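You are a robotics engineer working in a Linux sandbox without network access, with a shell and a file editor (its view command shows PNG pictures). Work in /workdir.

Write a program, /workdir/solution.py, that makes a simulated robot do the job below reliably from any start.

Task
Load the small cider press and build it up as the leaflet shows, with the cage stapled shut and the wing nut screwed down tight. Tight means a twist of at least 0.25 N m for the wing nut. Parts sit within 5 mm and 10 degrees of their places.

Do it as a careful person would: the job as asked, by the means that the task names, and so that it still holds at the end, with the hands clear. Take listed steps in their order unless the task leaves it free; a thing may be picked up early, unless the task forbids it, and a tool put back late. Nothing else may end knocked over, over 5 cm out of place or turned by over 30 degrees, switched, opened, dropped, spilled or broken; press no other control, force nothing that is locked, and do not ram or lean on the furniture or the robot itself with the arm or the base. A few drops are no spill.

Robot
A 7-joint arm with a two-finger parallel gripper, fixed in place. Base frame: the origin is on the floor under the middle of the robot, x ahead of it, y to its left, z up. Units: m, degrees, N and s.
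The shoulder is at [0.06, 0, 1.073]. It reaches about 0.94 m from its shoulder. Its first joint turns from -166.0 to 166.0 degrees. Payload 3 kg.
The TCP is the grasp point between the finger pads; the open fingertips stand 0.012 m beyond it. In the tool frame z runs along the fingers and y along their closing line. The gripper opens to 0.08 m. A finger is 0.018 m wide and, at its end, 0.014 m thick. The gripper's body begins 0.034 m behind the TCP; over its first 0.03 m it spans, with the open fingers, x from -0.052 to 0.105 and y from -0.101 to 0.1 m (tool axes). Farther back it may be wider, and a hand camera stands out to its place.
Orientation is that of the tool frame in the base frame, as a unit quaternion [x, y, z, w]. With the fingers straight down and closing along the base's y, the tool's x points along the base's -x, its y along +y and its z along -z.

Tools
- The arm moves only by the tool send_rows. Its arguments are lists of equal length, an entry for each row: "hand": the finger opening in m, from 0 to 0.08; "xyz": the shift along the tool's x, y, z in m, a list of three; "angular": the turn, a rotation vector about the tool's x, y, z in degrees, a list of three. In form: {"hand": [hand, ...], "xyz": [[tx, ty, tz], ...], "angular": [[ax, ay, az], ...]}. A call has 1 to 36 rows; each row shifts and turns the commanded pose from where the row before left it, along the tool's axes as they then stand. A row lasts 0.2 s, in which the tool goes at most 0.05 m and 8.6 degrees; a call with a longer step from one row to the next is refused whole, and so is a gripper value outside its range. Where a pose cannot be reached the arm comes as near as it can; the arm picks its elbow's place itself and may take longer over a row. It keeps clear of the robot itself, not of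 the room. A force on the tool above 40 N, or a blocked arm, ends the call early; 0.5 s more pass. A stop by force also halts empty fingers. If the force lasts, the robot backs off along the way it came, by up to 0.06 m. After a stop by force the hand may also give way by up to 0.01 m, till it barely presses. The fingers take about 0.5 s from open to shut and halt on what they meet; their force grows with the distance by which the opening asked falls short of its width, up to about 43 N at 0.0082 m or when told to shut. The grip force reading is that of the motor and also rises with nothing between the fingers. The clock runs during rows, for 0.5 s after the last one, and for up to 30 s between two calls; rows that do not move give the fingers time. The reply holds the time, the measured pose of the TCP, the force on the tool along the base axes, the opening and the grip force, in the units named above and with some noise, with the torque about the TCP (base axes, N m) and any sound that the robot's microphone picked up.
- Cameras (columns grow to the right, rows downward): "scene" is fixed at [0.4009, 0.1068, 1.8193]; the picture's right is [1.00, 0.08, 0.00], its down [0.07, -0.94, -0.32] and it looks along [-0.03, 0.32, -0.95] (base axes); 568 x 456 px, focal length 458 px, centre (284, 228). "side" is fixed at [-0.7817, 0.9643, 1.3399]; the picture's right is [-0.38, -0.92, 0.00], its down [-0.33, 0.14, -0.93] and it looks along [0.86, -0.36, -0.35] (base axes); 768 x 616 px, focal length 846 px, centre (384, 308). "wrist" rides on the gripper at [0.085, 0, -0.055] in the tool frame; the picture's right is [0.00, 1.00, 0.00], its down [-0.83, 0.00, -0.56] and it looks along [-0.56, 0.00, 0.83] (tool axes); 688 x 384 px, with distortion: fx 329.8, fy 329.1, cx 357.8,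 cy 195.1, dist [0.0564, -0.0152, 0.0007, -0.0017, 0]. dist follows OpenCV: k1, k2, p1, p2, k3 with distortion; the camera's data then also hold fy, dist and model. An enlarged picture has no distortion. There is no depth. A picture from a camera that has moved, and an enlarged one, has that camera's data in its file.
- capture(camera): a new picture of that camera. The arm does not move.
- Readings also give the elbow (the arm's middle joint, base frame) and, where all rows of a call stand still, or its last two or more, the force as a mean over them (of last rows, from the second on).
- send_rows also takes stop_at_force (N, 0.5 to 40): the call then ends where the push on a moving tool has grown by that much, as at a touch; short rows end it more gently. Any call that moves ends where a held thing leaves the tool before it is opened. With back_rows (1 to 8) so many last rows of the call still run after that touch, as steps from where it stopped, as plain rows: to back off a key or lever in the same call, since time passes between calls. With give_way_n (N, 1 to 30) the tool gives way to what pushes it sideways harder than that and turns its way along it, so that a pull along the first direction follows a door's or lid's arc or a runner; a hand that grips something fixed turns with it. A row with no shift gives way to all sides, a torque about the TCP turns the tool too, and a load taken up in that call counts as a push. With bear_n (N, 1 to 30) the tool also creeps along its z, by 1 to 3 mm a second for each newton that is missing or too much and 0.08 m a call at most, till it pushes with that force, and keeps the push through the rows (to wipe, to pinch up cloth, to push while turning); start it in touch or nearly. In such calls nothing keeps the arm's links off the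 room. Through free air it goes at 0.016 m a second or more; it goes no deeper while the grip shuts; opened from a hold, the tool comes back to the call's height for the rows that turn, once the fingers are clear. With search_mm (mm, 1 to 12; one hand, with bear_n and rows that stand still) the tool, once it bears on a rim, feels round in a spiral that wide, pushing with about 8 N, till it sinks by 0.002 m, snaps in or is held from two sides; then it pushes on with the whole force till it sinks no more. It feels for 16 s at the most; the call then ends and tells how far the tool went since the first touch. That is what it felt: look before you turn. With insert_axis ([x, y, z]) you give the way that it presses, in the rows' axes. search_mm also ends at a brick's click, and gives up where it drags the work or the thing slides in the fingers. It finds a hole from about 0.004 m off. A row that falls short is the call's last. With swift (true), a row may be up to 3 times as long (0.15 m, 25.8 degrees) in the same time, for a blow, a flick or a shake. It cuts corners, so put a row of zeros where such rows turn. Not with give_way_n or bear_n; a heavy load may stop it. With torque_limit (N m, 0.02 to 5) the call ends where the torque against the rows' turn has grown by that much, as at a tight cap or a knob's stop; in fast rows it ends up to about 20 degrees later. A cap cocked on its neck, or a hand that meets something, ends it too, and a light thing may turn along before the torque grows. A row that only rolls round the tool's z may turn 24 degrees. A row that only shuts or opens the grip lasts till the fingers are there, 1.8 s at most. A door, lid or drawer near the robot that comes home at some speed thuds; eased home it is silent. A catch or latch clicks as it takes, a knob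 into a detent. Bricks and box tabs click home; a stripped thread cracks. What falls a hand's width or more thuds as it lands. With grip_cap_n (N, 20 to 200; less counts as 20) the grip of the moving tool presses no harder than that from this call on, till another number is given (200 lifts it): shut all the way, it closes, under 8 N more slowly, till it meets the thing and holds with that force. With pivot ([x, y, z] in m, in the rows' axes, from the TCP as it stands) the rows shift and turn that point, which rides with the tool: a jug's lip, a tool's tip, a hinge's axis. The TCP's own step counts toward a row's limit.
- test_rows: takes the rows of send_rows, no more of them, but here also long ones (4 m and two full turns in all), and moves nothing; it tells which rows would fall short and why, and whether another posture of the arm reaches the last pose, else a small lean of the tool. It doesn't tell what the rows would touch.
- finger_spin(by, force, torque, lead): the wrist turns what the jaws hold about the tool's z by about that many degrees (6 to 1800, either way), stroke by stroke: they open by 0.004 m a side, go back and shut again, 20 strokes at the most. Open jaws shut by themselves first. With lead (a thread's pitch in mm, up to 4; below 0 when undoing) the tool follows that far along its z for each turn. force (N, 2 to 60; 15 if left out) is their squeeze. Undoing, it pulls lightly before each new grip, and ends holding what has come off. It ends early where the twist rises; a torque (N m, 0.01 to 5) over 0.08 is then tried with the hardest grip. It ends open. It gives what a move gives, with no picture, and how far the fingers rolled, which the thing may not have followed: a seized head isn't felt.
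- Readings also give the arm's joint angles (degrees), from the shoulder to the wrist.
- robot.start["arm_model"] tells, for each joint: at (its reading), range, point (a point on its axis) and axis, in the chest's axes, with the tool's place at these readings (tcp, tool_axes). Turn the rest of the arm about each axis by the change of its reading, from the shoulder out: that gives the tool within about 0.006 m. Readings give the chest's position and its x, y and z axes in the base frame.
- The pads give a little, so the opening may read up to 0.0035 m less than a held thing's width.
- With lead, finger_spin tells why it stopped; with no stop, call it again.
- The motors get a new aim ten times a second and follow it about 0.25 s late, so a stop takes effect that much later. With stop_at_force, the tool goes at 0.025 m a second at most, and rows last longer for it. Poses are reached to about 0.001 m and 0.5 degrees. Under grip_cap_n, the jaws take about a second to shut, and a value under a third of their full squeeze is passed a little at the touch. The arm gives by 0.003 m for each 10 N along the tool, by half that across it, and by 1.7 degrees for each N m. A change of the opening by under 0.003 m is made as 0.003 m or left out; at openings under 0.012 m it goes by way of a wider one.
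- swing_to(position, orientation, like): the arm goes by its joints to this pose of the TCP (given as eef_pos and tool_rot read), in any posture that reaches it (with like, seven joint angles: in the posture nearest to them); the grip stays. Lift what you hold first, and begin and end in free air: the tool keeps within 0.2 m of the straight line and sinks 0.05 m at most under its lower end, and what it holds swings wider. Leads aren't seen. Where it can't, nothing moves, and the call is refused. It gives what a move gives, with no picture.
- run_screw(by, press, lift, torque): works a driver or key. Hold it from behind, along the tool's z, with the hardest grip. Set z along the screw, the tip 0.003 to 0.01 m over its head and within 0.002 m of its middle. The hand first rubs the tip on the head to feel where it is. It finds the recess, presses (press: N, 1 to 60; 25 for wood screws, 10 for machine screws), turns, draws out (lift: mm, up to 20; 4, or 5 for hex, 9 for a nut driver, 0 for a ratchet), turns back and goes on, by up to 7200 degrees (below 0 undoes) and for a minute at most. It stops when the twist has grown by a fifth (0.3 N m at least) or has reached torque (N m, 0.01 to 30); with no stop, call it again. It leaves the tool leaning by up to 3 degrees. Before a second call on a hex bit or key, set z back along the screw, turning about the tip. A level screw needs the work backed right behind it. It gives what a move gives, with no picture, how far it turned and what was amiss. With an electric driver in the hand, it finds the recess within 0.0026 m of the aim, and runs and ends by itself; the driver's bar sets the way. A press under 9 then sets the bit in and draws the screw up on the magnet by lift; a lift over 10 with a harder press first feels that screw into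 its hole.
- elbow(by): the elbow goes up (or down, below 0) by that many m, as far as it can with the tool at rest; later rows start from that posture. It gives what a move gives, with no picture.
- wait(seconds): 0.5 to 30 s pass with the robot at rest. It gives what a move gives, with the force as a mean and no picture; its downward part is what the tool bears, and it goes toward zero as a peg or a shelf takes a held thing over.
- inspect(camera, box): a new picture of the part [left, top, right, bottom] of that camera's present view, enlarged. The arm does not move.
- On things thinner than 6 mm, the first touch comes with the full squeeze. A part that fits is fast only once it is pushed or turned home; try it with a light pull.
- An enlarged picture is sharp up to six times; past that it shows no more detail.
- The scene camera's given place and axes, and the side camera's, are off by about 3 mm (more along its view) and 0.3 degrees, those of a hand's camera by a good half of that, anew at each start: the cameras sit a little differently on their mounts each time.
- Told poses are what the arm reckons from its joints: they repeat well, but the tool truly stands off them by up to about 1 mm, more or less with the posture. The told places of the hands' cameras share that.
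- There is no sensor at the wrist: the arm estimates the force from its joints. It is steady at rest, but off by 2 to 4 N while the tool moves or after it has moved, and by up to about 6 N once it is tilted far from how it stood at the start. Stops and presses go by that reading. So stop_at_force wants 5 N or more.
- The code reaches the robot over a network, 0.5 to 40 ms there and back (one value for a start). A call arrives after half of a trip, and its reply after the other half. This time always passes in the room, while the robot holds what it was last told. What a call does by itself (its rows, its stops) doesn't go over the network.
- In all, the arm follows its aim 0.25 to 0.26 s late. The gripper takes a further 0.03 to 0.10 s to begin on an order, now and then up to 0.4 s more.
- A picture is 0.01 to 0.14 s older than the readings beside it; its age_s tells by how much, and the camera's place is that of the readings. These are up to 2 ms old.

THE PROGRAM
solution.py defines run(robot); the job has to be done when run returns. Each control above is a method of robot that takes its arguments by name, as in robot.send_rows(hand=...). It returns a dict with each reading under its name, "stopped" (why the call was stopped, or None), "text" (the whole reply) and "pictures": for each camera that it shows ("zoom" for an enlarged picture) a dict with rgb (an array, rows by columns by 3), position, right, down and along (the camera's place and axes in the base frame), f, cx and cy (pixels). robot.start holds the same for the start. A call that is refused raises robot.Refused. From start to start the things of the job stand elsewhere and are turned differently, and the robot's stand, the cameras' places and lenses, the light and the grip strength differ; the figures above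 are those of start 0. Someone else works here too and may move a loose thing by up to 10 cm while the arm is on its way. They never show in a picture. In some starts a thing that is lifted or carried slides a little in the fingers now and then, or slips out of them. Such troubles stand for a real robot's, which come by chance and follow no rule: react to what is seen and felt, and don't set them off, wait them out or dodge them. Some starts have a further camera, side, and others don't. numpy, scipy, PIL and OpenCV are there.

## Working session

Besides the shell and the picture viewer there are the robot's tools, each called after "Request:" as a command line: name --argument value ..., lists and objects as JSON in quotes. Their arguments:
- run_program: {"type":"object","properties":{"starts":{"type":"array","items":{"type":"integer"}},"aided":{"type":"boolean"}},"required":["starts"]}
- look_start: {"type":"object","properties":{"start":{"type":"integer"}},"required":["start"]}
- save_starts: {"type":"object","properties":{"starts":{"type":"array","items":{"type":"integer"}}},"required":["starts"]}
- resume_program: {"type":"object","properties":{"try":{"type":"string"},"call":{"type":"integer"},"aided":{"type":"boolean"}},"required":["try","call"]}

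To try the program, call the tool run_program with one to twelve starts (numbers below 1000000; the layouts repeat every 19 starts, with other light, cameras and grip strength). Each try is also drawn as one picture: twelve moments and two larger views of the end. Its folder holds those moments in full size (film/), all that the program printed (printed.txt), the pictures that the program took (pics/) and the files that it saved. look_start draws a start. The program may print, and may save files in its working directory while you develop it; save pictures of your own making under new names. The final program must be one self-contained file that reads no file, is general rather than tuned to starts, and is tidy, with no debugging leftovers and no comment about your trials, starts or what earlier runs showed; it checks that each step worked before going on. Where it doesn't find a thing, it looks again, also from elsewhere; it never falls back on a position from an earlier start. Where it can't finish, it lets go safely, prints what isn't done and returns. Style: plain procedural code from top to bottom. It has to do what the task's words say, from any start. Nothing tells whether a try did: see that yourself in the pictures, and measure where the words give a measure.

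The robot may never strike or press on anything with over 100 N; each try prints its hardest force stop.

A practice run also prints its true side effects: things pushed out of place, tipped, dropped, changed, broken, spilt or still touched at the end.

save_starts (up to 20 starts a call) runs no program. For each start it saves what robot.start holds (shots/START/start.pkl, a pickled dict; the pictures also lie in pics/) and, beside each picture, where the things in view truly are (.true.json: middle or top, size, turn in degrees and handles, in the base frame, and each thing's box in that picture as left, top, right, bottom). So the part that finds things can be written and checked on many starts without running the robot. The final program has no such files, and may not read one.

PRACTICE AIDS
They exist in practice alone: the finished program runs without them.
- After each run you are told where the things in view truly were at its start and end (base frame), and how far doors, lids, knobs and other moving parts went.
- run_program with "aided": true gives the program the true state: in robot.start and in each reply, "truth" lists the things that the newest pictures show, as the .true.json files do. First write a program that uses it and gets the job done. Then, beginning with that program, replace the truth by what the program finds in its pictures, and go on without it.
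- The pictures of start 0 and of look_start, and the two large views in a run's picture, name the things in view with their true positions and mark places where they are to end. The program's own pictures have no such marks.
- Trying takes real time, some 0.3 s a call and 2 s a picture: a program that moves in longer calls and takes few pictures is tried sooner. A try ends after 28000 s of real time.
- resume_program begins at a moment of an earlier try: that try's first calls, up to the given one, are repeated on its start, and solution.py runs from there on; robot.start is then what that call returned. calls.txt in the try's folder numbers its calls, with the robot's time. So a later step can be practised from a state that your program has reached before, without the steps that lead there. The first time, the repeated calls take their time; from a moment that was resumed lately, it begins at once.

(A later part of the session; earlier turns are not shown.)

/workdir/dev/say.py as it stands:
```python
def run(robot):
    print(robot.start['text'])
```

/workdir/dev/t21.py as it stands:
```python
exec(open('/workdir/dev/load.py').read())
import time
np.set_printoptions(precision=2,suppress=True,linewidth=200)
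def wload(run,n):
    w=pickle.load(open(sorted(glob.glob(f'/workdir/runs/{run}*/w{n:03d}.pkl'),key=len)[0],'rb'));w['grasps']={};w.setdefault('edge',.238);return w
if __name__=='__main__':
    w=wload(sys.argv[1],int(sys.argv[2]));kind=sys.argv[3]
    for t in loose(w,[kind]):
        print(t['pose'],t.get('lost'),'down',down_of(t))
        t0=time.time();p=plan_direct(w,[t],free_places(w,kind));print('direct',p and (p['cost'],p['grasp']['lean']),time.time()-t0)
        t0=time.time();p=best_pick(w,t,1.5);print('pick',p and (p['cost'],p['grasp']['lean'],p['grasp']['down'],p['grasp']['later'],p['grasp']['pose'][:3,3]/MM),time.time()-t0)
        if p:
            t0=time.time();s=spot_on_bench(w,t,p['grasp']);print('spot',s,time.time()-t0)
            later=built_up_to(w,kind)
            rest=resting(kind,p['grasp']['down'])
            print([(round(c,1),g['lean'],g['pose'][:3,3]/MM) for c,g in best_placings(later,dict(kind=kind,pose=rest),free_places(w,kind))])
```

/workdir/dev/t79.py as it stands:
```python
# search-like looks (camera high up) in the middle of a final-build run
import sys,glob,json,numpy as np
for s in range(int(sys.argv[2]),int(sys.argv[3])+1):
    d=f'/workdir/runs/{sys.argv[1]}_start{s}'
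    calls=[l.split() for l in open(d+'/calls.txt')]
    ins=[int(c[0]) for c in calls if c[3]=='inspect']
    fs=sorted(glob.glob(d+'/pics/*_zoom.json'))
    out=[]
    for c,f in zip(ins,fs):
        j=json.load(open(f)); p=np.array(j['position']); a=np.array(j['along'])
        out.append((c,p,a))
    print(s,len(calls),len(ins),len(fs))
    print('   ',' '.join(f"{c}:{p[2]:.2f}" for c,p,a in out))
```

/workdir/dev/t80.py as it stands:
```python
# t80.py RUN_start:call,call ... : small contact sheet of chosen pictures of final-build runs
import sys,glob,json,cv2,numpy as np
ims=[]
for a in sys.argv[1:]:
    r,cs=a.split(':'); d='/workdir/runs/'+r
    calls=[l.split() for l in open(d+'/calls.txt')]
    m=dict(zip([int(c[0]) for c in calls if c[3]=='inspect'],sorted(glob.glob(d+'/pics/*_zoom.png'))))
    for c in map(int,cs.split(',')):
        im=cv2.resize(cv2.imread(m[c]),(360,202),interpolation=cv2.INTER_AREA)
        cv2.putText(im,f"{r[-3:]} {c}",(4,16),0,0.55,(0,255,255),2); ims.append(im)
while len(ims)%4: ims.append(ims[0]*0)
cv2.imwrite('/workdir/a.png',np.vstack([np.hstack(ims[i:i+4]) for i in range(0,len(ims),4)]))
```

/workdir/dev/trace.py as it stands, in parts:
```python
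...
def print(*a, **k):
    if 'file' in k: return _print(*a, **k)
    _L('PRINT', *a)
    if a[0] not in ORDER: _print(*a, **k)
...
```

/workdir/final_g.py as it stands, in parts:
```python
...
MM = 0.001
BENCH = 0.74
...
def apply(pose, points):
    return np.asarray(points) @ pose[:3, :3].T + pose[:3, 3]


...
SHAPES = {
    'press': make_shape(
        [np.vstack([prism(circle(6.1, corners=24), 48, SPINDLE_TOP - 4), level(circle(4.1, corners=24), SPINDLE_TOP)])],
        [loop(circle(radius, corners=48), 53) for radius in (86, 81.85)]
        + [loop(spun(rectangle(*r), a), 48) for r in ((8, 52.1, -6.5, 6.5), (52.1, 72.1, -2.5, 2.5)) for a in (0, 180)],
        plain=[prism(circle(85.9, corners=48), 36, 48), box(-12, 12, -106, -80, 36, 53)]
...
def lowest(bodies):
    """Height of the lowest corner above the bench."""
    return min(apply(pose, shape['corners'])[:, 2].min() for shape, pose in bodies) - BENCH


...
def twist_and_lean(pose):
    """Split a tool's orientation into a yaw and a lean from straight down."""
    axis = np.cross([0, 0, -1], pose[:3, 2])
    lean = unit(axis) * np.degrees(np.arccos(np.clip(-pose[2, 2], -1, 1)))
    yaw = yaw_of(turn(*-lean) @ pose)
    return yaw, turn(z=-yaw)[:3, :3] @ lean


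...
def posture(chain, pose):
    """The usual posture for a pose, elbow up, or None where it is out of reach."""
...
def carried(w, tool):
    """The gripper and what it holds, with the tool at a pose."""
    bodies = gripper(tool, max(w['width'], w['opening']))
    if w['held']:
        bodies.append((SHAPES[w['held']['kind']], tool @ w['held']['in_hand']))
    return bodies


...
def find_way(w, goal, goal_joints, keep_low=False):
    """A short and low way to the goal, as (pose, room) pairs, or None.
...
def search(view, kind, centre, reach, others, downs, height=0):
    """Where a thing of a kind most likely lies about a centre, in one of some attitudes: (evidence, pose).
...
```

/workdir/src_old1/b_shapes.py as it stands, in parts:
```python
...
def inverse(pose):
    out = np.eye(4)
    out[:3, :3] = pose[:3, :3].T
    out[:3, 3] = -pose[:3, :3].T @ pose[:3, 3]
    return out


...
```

```bash
cd /workdir; cmp solution.py final_g.py && echo same; cat > dev/m99.py <<'E'
E = {
171:".332 .544 .815 135;.329 .541 .83 136;.409 .513 .871 -44;.376 .589 .864 -45;.369 .554 .888 -44;.376 .588 .815 -45;.378 .591 .83 -43;.299 .618 .871 -46;.331 .543 .864 135;.341 .581 .888 136;.354 .565 .908 0;.353 .566 .934 0",
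173:".588 -.376 .815 -134;.59 -.379 .83 -135;.512 -.409 .871 -135;.589 -.377 .864 -134;.552 -.369 .888 48;.544 -.333 .815 45;.541 -.33 .83 45;.62 -.301 .871 45;.544 -.333 .864 45;.579 -.34 .888 -134;.565 -.355 .908 0;.566 -.354 .934 0",
174:".481 .411 .815 -44;.435 .364 .83 137;.405 .441 .871 -46;.483 .412 .864 -45;.447 .403 .888 -46;.438 .367 .815 135;.484 .414 .83 -44;.514 .336 .871 -48;.438 .367 .864 135;.474 .376 .888 -45;.46 .389 .908 0;.46 .389 .934 0",
175:".402 .402 .815 137;.399 .402 .83 135;.37 .479 .871 -47;.403 .403 .864 135;.411 .439 .888 -44;.447 .448 .815 -45;.449 .45 .83 -45;.478 .372 .871 -45;.446 .449 .864 -45;.438 .413 .888 136;.425 .425 .908 0;.424 .424 .934 0",
176:".25 .469 .815 -179;.249 .535 .83 1;.173 .5 .871 -179;.249 .533 .864 0;.231 .5 .888 -179;.25 .531 .815 1;.249 .466 .83 -179;.324 .501 .871 1;.25 .469 .864 180;.268 .501 .888 1;.25 .5 .908 0;.25 .5 .934 0",
177:".367 .508 .815 134;.415 .554 .83 -45;.337 .584 .871 -45;.368 .506 .864 135;.404 .517 .888 -43;.41 .551 .815 -45;.365 .505 .83 135;.443 .475 .871 -45;.413 .553 .864 -45;.377 .544 .888 137;.39 .531 .908 0;.389 .53 .934 0",
178:".481 .48 .815 -45;.483 .485 .83 -45;.405 .514 .871 -45;.437 .438 .864 135;.473 .448 .888 -43;.439 .438 .815 135;.434 .435 .83 135;.512 .406 .871 136;.481 .484 .864 -45;.446 .475 .888 137;.459 .46 .908 0;.46 .46 .934 0",
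179:".731 0 .815 -90;.666 -.002 .83 90;.7 .075 .871 -91;.67 -.001 .864 90;.701 .017 .888 87;.67 -.001 .815 90;.734 -.002 .83 -90;.701 -.078 .871 -92;.731 -.003 .864 -90;.701 -.021 .888 -93;.7 0 .908 0;.7 0 .934 0",
180:".669 .05 .815 89;.735 .049 .83 -90;.7 .125 .871 -90;.669 .049 .864 90;.701 .069 .888 -88;.73 .051 .815 -90;.664 .05 .83 90;.7 -.027 .871 -90;.732 .051 .864 -90;.7 .031 .888 91;.701 .05 .908 0;.7 .05 .934 0",
181:".509 .437 .815 134;.556 .485 .83 -46;.478 .514 .871 136;.553 .481 .865 -45;.517 .471 .888 135;.552 .483 .815 -44;.506 .435 .83 134;.585 .405 .871 -44;.509 .437 .864 135;.543 .444 .888 135;.53 .46 .908 0;.53 .46 .934 0",
182:".446 .517 .815 -44;.399 .47 .83 135;.478 .441 .871 -47;.401 .473 .864 135;.438 .481 .888 -46;.403 .473 .815 134;.45 .519 .83 -45;.371 .547 .871 -46;.447 .517 .864 -45;.412 .509 .888 -47;.424 .496 .908 0;.424 .495 .934 0"}
exec('import numpy as np\nK='+open('/workdir/dev/m84.py').read().split('\nK=')[1])
E
python3 dev/m99.py; python3 dev/t79.py 099 172 172
```

```text
same
171 worst 2.9 mm (block), 2 deg
173 worst 1.6 mm (block), 3 deg
174 worst 2.1 mm (staple), 3 deg
175 worst 3.1 mm (board), 2 deg
176 worst 2.2 mm (board), 1 deg
177 worst 2.3 mm (board), 2 deg
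178 worst 2.3 mm (board), 2 deg
179 worst 3.0 mm (board), 3 deg
180 worst 1.5 mm (cage), 2 deg
181 worst 2.6 mm (block), 1 deg
182 worst 1.9 mm (staple), 2 deg
172 288 95 95
    6:1.94 7:1.94 8:1.94 9:1.94 10:1.94 11:1.94 12:1.94 13:1.94 14:1.94 21:1.13 23:1.13 25:1.13 28:0.94 30:0.90 35:0.91 37:0.94 45:0.99 51:0.94 53:0.90 59:0.91 61:0.94 69:0.98 74:1.00 76:0.95 80:0.96 82:0.99 90:1.04 99:0.87 101:0.83 105:0.84 107:0.87 115:0.92 118:0.91 120:0.86 126:0.87 128:0.97 135:1.00 140:0.92 142:0.88 146:0.88 148:0.98 154:1.02 159:0.92 161:0.88 165:0.88 167:1.00 173:1.02 176:0.92 178:0.88 183:0.88 189:1.04 191:1.04 193:1.04 203:1.94 204:1.94 205:1.94 206:1.94 207:1.94 208:1.94 209:1.94 210:1.94 211:1.94 218:1.02 220:1.02 222:1.02 224:1.02 226:1.02 228:0.99 232:1.02 234:1.02 236:0.99 238:1.13 240:1.13 242:1.13 244:1.04 246:1.04 248:1.04 255:1.94 256:1.94 257:1.94 258:1.94 259:1.94 260:1.94 261:1.94 262:1.94 263:1.94 270:1.02 272:1.02 274:1.02 276:1.02 278:1.02 280:1.02 282:1.02 284:1.02 286:0.99
```

View /workdir/runs/099_start172/film.png

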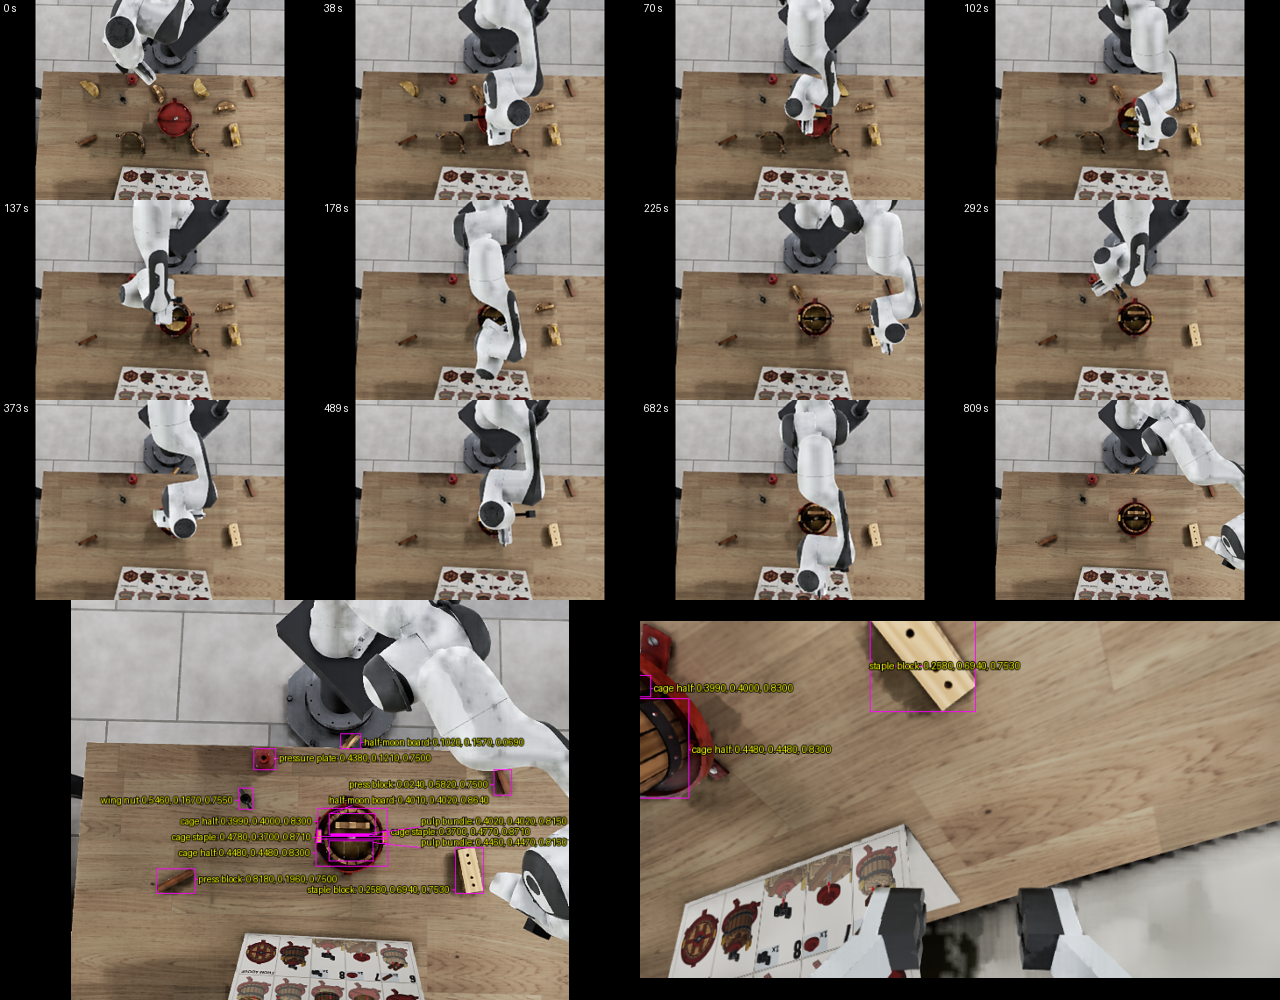

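```bash
cd /workdir; export OMP_NUM_THREADS=1 OPENBLAS_NUM_THREADS=1; sed -n 172,194p runs/099_start172/calls.txt | tr '\n' ';'; python3 dev/t80.py 099_start172:173,176,178,183,189,191,193,218; python3 - <<'E'
import pickle,numpy as np
exec(open('/workdir/dev/t37.py').read().split("if __name__=='__main__':\n  ims")[0])
R=pickle.load(open('/workdir/dev/carries.pkl','rb'))
for w,g in R[1]:
    if w['held']['kind']=='board':
        j=posture(w['chain'],g);way=find_way(w,g,j,True) or find_way(w,g,j)
        for p in [w['aim']]+[p for p,_ in way]:
            m=apply(p@w['held']['in_hand'],SHAPES['board']['middle']); print(apply(inverse(w['press']['pose']),m).round(3),round(lowest(carried(w,p)[3:])/MM),round(twist_and_lean(p)[0]),twist_and_lean(p)[1].round())
        print()
E
```

```text
172 280.2 s send_rows;173 280.2 s inspect;174 291.9 s send_rows;175 292.9 s send_rows;176 292.9 s inspect;177 295.6 s send_rows;178 295.6 s inspect;179 297.5 s send_rows;180 298.4 s send_rows;181 299.3 s send_rows;182 301.3 s send_rows;183 301.3 s inspect;184 303.6 s send_rows;185 304.5 s send_rows;186 306.1 s send_rows;187 306.8 s send_rows;188 310.8 s send_rows;189 310.8 s inspect;190 322.3 s send_rows;191 322.3 s inspect;192 336.5 s send_rows;193 336.5 s inspect;194 347.6 s send_rows;[-0.26 -0.07  0.05] 33 -33 [ -0. -17.   0.]
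[-0.25 -0.07  0.06] 41 -33 [ -0. -17.   0.]
[-0.23 -0.08  0.08] 63 -34 [ -0. -17.   0.]
[-0.2  -0.08  0.1 ] 84 -35 [ -0. -17.   0.]
[-0.18 -0.09  0.12] 105 -35 [ -0. -17.   0.]
[-0.16 -0.09  0.14] 126 -36 [ -0. -17.   0.]
[-0.13 -0.1   0.17] 147 -37 [ -0. -17.   0.]
[-0.11 -0.1   0.19] 168 -38 [ -0. -17.   0.]
[-0.09 -0.11  0.21] 189 -38 [ -0. -17.   0.]
[-0.07 -0.11  0.23] 208 -39 [ -0. -17.   0.]
[-0.06 -0.11  0.22] 202 -40 [ -0. -17.   0.]
[-0.04 -0.09  0.2 ] 186 -41 [ -0. -17.   0.]
[-0.03 -0.07  0.19] 171 -43 [ -0. -17.   0.]
[-0.01 -0.04  0.17] 155 -44 [ -0. -17.   0.]
[-0.   -0.04  0.17] 149 -45 [ -0. -17.   0.]
[-0.   -0.04  0.17] 148 -45 [ -0. -17.   0.]

[ 0.08 -0.14  0.05] 33 79 [ -0. -17.   0.]
[ 0.09 -0.14  0.06] 38 82 [ -0. -17.   0.]
[ 0.09 -0.13  0.07] 50 87 [ -0. -17.   0.]
[ 0.1  -0.12  0.08] 62 93 [ -0. -17.   0.]
[ 0.11 -0.12  0.09] 73 99 [ -0. -17.   0.]
[ 0.12 -0.11  0.1 ] 86 105 [ -0. -17.   0.]
[ 0.13 -0.11  0.12] 99 112 [ -0. -17.   0.]
[ 0.14 -0.1   0.13] 112 118 [ -0. -17.   0.]
[ 0.15 -0.09  0.14] 125 124 [ -0. -17.   0.]
[ 0.17 -0.09  0.16] 138 131 [ -0. -17.   0.]
[ 0.18 -0.08  0.17] 152 137 [ -0. -17.   0.]
[ 0.18 -0.08  0.17] 153 138 [ -0. -17.   0.]
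[ 0.18 -0.08  0.17] 153 141 [ -0. -17.   0.]
[ 0.18 -0.06  0.17] 153 148 [ -0. -17.   0.]
[ 0.18 -0.05  0.17] 153 155 [ -0. -17.   0.]
[ 0.18 -0.04  0.17] 153 162 [ -0. -17.   0.]
[ 0.19 -0.02  0.17] 153 169 [ -0. -17.   0.]
[ 0.19 -0.01  0.17] 153 176 [ -0. -17.   0.]
[0.19 0.01 0.17] 153 -177 [ -0. -17.   0.]
[0.2  0.02 0.17] 153 -170 [ -0. -17.   0.]
[0.2  0.04 0.17] 153 -163 [ -0. -17.   0.]
[0.2  0.04 0.17] 153 -163 [ -0. -17.   0.]
[0.2  0.04 0.17] 153 -160 [ -0. -17.   0.]
[0.19 0.06 0.17] 153 -153 [ -0. -17.   0.]
[0.18 0.07 0.17] 153 -146 [ -0. -17.   0.]
[0.18 0.08 0.17] 153 -139 [ -0. -17.   0.]
[0.17 0.1  0.17] 153 -132 [ -0. -17.   0.]
[0.16 0.11 0.17] 153 -125 [ -0. -17.   0.]
[0.16 0.12 0.17] 153 -118 [ -0. -17.   0.]
[0.15 0.14 0.17] 153 -111 [ -0. -17.   0.]
[0.14 0.15 0.17] 153 -104 [ -0. -17.   0.]
[0.14 0.15 0.17] 153 -104 [ -0. -17.   0.]
[0.14 0.15 0.17] 153 -101 [ -0. -17.   0.]
[0.12 0.14 0.17] 153 -95 [ -0. -17.   0.]
[0.11 0.14 0.17] 153 -88 [ -0. -17.   0.]
[0.09 0.13 0.17] 153 -82 [ -0. -17.   0.]
[0.07 0.12 0.17] 153 -75 [ -0. -17.   0.]
[0.06 0.11 0.17] 152 -69 [ -0. -17.   0.]
[0.04 0.1  0.17] 152 -62 [ -0. -17.   0.]
[0.03 0.1  0.17] 152 -56 [ -0. -17.   0.]
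[0.01 0.09 0.17] 152 -51 [ -0. -17.   0.]
[0.   0.09 0.17] 152 -46 [ -0. -17.   0.]
[-0.    0.09  0.17] 152 -45 [ -0. -17.   0.]
[-0.    0.07  0.17] 151 -45 [ -0. -17.   0.]
[-0.    0.05  0.17] 149 -45 [ -0. -17.   0.]
[-0.    0.04  0.17] 148 -45 [ -0. -17.   0.]
```

View /workdir/a.png

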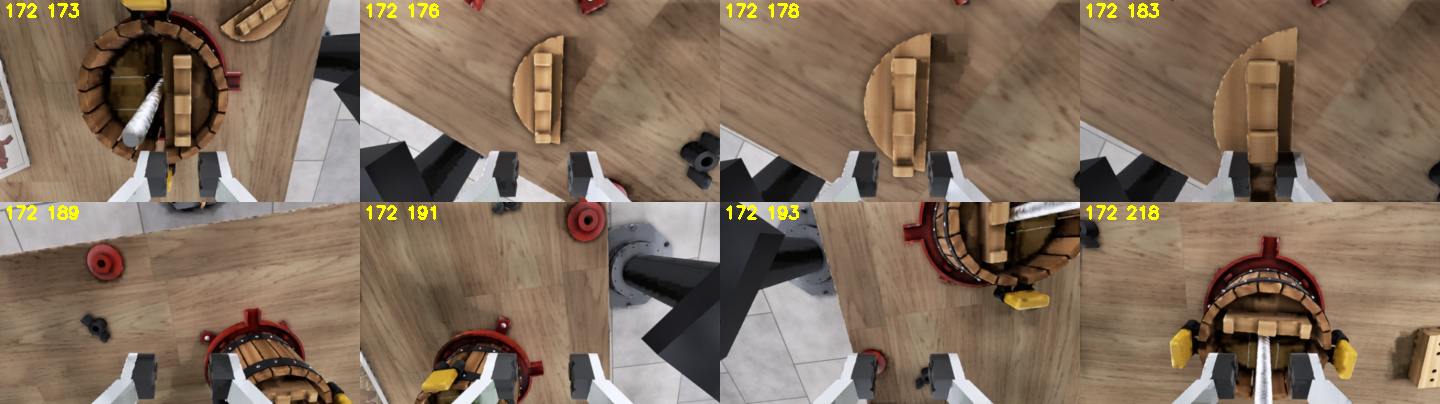

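```bash
cd /workdir; cp dev/say.py solution.py
```

```text
(no output)
```

Request:
resume_program --try "099_start172" --call 184

```text
start 172: the program ran to its end; ended at 304 s after 0 calls; force stops 0; side effects: none; picture: runs/100_start172/film.png
truly, at the start (base frame, m): pulp bundle middle [0.225, 0.404, 0.771], turned -103.0 degrees; cage half middle [0.422, 0.578, 0.786], turned -115.0 degrees; cage staple middle [0.242, 0.671, 0.767], turned -34.0 degrees; half-moon board middle [0.19, 0.557, 0.758], turned 147.0 degrees; press block middle [0.024, 0.582, 0.75], turned -25.0 degrees; pulp bundle middle [0.622, 0.013, 0.771], turned 94.0 degrees; cage half middle [0.638, 0.357, 0.786], turned 105.0 degrees; cage staple middle [0.274, 0.717, 0.767], turned -34.0 degrees; half-moon board middle [0.383, 0.268, 0.758], turned 79.0 degrees; press block middle [0.818, 0.196, 0.75], turned 74.0 degrees; pressure plate middle [0.438, 0.121, 0.75], turned 20.0 degrees; wing nut middle [0.546, 0.167, 0.755], turned 75.0 degrees
truly, at the end (base frame, m): pulp bundle middle [0.445, 0.447, 0.815], turned -45.0 degrees; cage half middle [0.448, 0.448, 0.83], turned -45.0 degrees; cage staple middle [0.37, 0.477, 0.871], turned -45.0 degrees; half-moon board middle [0.401, 0.402, 0.864], turned 135.0 degrees; press block middle [0.024, 0.582, 0.75], turned -25.0 degrees; pulp bundle middle [0.402, 0.402, 0.815], turned 135.0 degrees; cage half middle [0.399, 0.4, 0.83], turned 135.0 degrees; cage staple middle [0.478, 0.37, 0.871], turned -45.0 degrees; half-moon board middle [0.257, 0.159, 0.64], turned 22.0 degrees; press block middle [0.818, 0.196, 0.75], turned 74.0 degrees; pressure plate middle [0.438, 0.121, 0.75], turned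 20.0 degrees; wing nut middle [0.546, 0.167, 0.755], turned 75.0 degrees
time_s: 303.6
eef_pos: [0.4223, 0.2438, 0.8728]
tool_rot: [0.661, 0.736, 0.098, -0.107]
force: [-0.4, 1.0, -0.2]
moment: [-0.2, -0.1, -0.16]
grip_width: 0.0
gripper_force: 20.4
joint angles: [55.3, 2.9, -21.0, 151.3, 42.7, 23.5, 79.0]
elbow: [0.137, 0.06, 1.385]
joints allow a turn about the tool's z of: [40.0, -280.0]
chest position: [-0.0001, -0.0, 1.0731]
chest axes: [[1.0, 0.0, 0.0001], [0.0, 1.0, 0.0], [-0.0001, 0.0, 1.0]]
stopped in row 5: the held thing left the tool; the commanded pose is now the measured one
```

```bash
cd /workdir; cp final_g.py solution.py; export OMP_NUM_THREADS=1 OPENBLAS_NUM_THREADS=1; cat > dev/t99.py <<'E'
exec(open('/workdir/dev/load.py').read())
import re,os
rows=[]
for f in sorted(glob.glob('/workdir/runs/*/log.txt')):
    L=open(f).read().split('\n'); d=os.path.dirname(f)
    for i,l in enumerate(L):
        lab='LAB drop' in l
        if lab or ('left the tool' in l and not any('LAB drop' in x for x in L[max(0,i-4):i])):
            pk=[x for x in L[:i] if '== pick' in x]
            if not pk: continue
            kind=pk[-1].split('== pick ')[1].split()[0]
            nxt=next((j for j in range(i,min(len(L),i+25)) if '== look round' in L[j]),None)
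            if nxt is None: continue
            n=int(L[nxt][1:].split()[0]); fn='%s/w%03d.pkl'%(d,n)
            if not os.path.exists(fn): continue
            try: w=pickle.load(open(fn,'rb'))
            except Exception: continue
            t=[t for t in w['things'] if t.get('lost') and t['kind']==kind and 'in_hand' in t]
            if not t: continue
            t=t[0]; z=re.search(r' z (\S+) ',next((x for x in L[i:i+3] if '  . ' in x and ' z ' in x),' z nan '))[1]
            tool=w['tool'].copy(); 
            if z!='nan': tool[2,3]=BENCH+float(z)*MM
            h=lowest([(SHAPES[kind],tool@t['in_hand'])]); m=apply(tool@t['in_hand'],SHAPES[kind]['middle'])
            end=next((j for j in range(nxt+1,len(L)) if '== ' in L[j]),len(L))
            fd=[re.search(r"\('%s', \[([^\]]*)\]"%kind,x) for x in L[nxt:end] if 'found' in x]; fd=[x for x in fd if x]
            p=np.array(eval(fd[-1][1])) if fd else None
            rows.append((lab,kind,h/MM,np.linalg.norm((m-w['press']['pose'][:3,3])[:2])/MM,np.nan if p is None else np.linalg.norm((p-m)[:2])/MM,np.nan if p is None else (p[2]-BENCH)/MM,d[-13:]))
for lab in (False,):
    for r in sorted([r for r in rows if r[0]==lab],key=lambda r:r[2]): print('%-7s h %4.0f  from press %4.0f  scatter %4.0f z %3.0f %s'%r[1:])
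a=np.array([r[2:5] for r in rows if r[0]]); a=a[np.isfinite(a[:,2])]
print('lab',[(lo,int(m.sum()),np.percentile(a[m,2],[50,90]).round()) for lo in (0,50,100,150) if (m:=(a[:,0]>=lo)&(a[:,0]<lo+50)).any()])
E
python3 dev/t99.py
```

```text
block   h   -3  from press  303  scatter   30 z  10 ns/081_start7
block   h   20  from press  207  scatter    2 z  10 ns/072_start3
board   h   22  from press  201  scatter   43 z  20 s/049_start19
block   h   22  from press  204  scatter   38 z   9 ns/076_start7
nut     h   22  from press  222  scatter   27 z  13 ns/071_start9
cage    h   22  from press  217  scatter   21 z  46 s/093_start62
block   h   24  from press  271  scatter   13 z  10 ns/076_start3
board   h   24  from press  155  scatter    2 z  18 ns/070_start1
block   h   26  from press  288  scatter    2 z  10 ns/081_start7
plate   h   27  from press  496  scatter    0 z  11 ns/076_start7
plate   h   27  from press  195  scatter    1 z  11 ns/076_start3
block   h   28  from press  204  scatter   57 z  10 /093_start158
bundle  h   29  from press  324  scatter    2 z  23 ns/077_start2
bundle  h   29  from press  280  scatter    2 z  31 s/075_start15
block   h   30  from press  237  scatter    3 z   9 /093_start158
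block   h   31  from press  309  scatter    3 z   9 ns/081_start7
board   h   31  from press  202  scatter    3 z  18 ns/023_start6
block   h   32  from press  325  scatter    4 z  10 ns/083_start7
bundle  h   32  from press  215  scatter   11 z  31 s/052_start86
bundle  h   33  from press  201  scatter    2 z  31 s/052_start77
block   h   33  from press  152  scatter    1 z   9 ns/072_start8
bundle  h   33  from press   39  scatter  163 z  31 s/035_start53
cage    h   33  from press  225  scatter   19 z  46 s/050_start58
cage    h   33  from press  260  scatter   19 z  46 s/071_start11
bundle  h   33  from press  207  scatter   12 z  31 /078_start129
bundle  h   33  from press  379  scatter  nan z nan ns/070_start5
nut     h   33  from press  446  scatter    1 z  15 ns/072_start8
cage    h   33  from press  228  scatter   14 z  46 s/052_start78
board   h   33  from press  162  scatter   16 z  18 ns/075_start1
board   h   33  from press  119  scatter    1 z  18 s/049_start19
plate   h   33  from press  371  scatter    3 z  11 ns/094_start6
cage    h   33  from press  149  scatter   42 z  31 ns/081_start7
cage    h   33  from press  154  scatter    3 z  46 ns/075_start1
cage    h   33  from press  158  scatter   10 z  31 s/050_start58
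plate   h   37  from press  269  scatter   39 z  11 /078_start124
staple  h   38  from press  393  scatter    2 z  27 ns/081_start2
staple  h   38  from press  240  scatter    1 z  28 s/051_start64
plate   h   40  from press  368  scatter   47 z  11 s/051_start68
plate   h   42  from press  302  scatter   43 z  11 /078_start124
cage    h   46  from press  243  scatter   31 z  31 ns/071_start7
plate   h   48  from press  269  scatter   44 z  11 ns/076_start9
board   h   55  from press  215  scatter   42 z  18 ns/070_start1
staple  h   57  from press  315  scatter   65 z   5 ns/081_start6
bundle  h   59  from press  359  scatter   53 z  31 ns/022_start1
cage    h   64  from press  204  scatter   59 z  31 s/050_start58
cage    h   68  from press  209  scatter   81 z  31 ns/081_start7
nut     h   68  from press  148  scatter   34 z  13 ns/071_start9
plate   h   68  from press  283  scatter   34 z  11 ns/081_start2
bundle  h   70  from press   39  scatter    2 z  75 ns/072_start2
block   h   70  from press  243  scatter   44 z  10 ns/081_start7
block   h   70  from press  212  scatter   38 z  10 /093_start158
cage    h   71  from press   94  scatter   29 z  46 ns/081_start2
staple  h   71  from press  304  scatter  nan z nan s/027_start29
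cage    h   72  from press  186  scatter   78 z  31 /093_start154
cage    h   72  from press  150  scatter   98 z  31 s/050_start62
cage    h   73  from press  185  scatter   38 z  46 s/044_start55
bundle  h   76  from press  316  scatter   24 z  23 ns/077_start2
block   h   76  from press  285  scatter   66 z  10 s/027_start19
board   h   76  from press  165  scatter   77 z  20 ns/070_start1
bundle  h   77  from press  452  scatter   20 z  23 s/052_start78
staple  h   80  from press  237  scatter   66 z   5 s/044_start53
board   h   82  from press  227  scatter   60 z  18 ns/070_start1
cage    h   85  from press  167  scatter   59 z  31 ns/077_start2
board   h   87  from press  220  scatter  133 z  13 /078_start128
plate   h   90  from press  247  scatter   24 z  11 s/035_start55
cage    h   93  from press  234  scatter  107 z  31 /078_start130
bundle  h  100  from press  162  scatter   16 z  23 ns/070_start5
cage    h  101  from press  208  scatter   80 z  31 s/076_start15
board   h  102  from press  207  scatter   61 z  18 ns/070_start1
cage    h  105  from press  150  scatter   98 z  31 s/032_start24
nut     h  113  from press  158  scatter   24 z  15 ns/071_start9
plate   h  114  from press  229  scatter   25 z  11 /093_start154
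bundle  h  117  from press  252  scatter  186 z  23 s/035_start53
cage    h  117  from press  165  scatter   38 z  31 ns/075_start1
cage    h  123  from press  193  scatter   48 z  31 ns/077_start8
staple  h  124  from press  135  scatter   67 z   5 ns/077_start2
nut     h  124  from press  152  scatter   25 z  13 ns/071_start9
block   h  129  from press  172  scatter   31 z  10 s/035_start49
staple  h  135  from press  133  scatter   74 z   5 s/049_start19
staple  h  137  from press   76  scatter   42 z   5 ns/075_start1
staple  h  140  from press  107  scatter   91 z   5 s/044_start53
staple  h  141  from press  115  scatter   84 z   5 s/056_start89
staple  h  142  from press  173  scatter   41 z  22 s/077_start15
bundle  h  142  from press  260  scatter   32 z  31 s/076_start15
staple  h  144  from press  129  scatter   35 z   5 s/052_start80
cage    h  146  from press  138  scatter   41 z  31 ns/075_start1
plate   h  147  from press  192  scatter   20 z  11 ns/077_start2
plate   h  151  from press  204  scatter  124 z  11 ns/081_start6
board   h  152  from press  201  scatter   54 z  13 s/050_start58
nut     h  155  from press  157  scatter   66 z  13 /093_start158
block   h  167  from press   61  scatter   84 z  10 ns/081_start1
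block   h  171  from press  225  scatter   30 z  10 /093_start154
block   h  172  from press   71  scatter  126 z  10 ns/072_start8
block   h  176  from press  159  scatter   63 z   9 ns/072_start3
block   h  187  from press  129  scatter   37 z  10 s/028_start29
nut     h  192  from press  157  scatter   72 z  13 s/050_start58
nut     h  194  from press  150  scatter   43 z  13 ns/076_start7
nut     h  199  from press  147  scatter   31 z  15 ns/076_start3
plate   h  201  from press  149  scatter   19 z  11 s/052_start83
nut     h  214  from press  135  scatter   28 z  15 s/035_start39
nut     h  215  from press   97  scatter   41 z  15 ns/023_start8
nut     h  215  from press   50  scatter  128 z  13 ns/071_start9
plate   h  227  from press   91  scatter  193 z  11 s/035_start55
block   h  239  from press   73  scatter   34 z  10 ns/022_start1
lab [(0, 27, array([21., 42.])), (50, 72, array([23., 77.])), (100, 50, array([28., 86.])), (150, 46, array([ 31., 154.]))]
```

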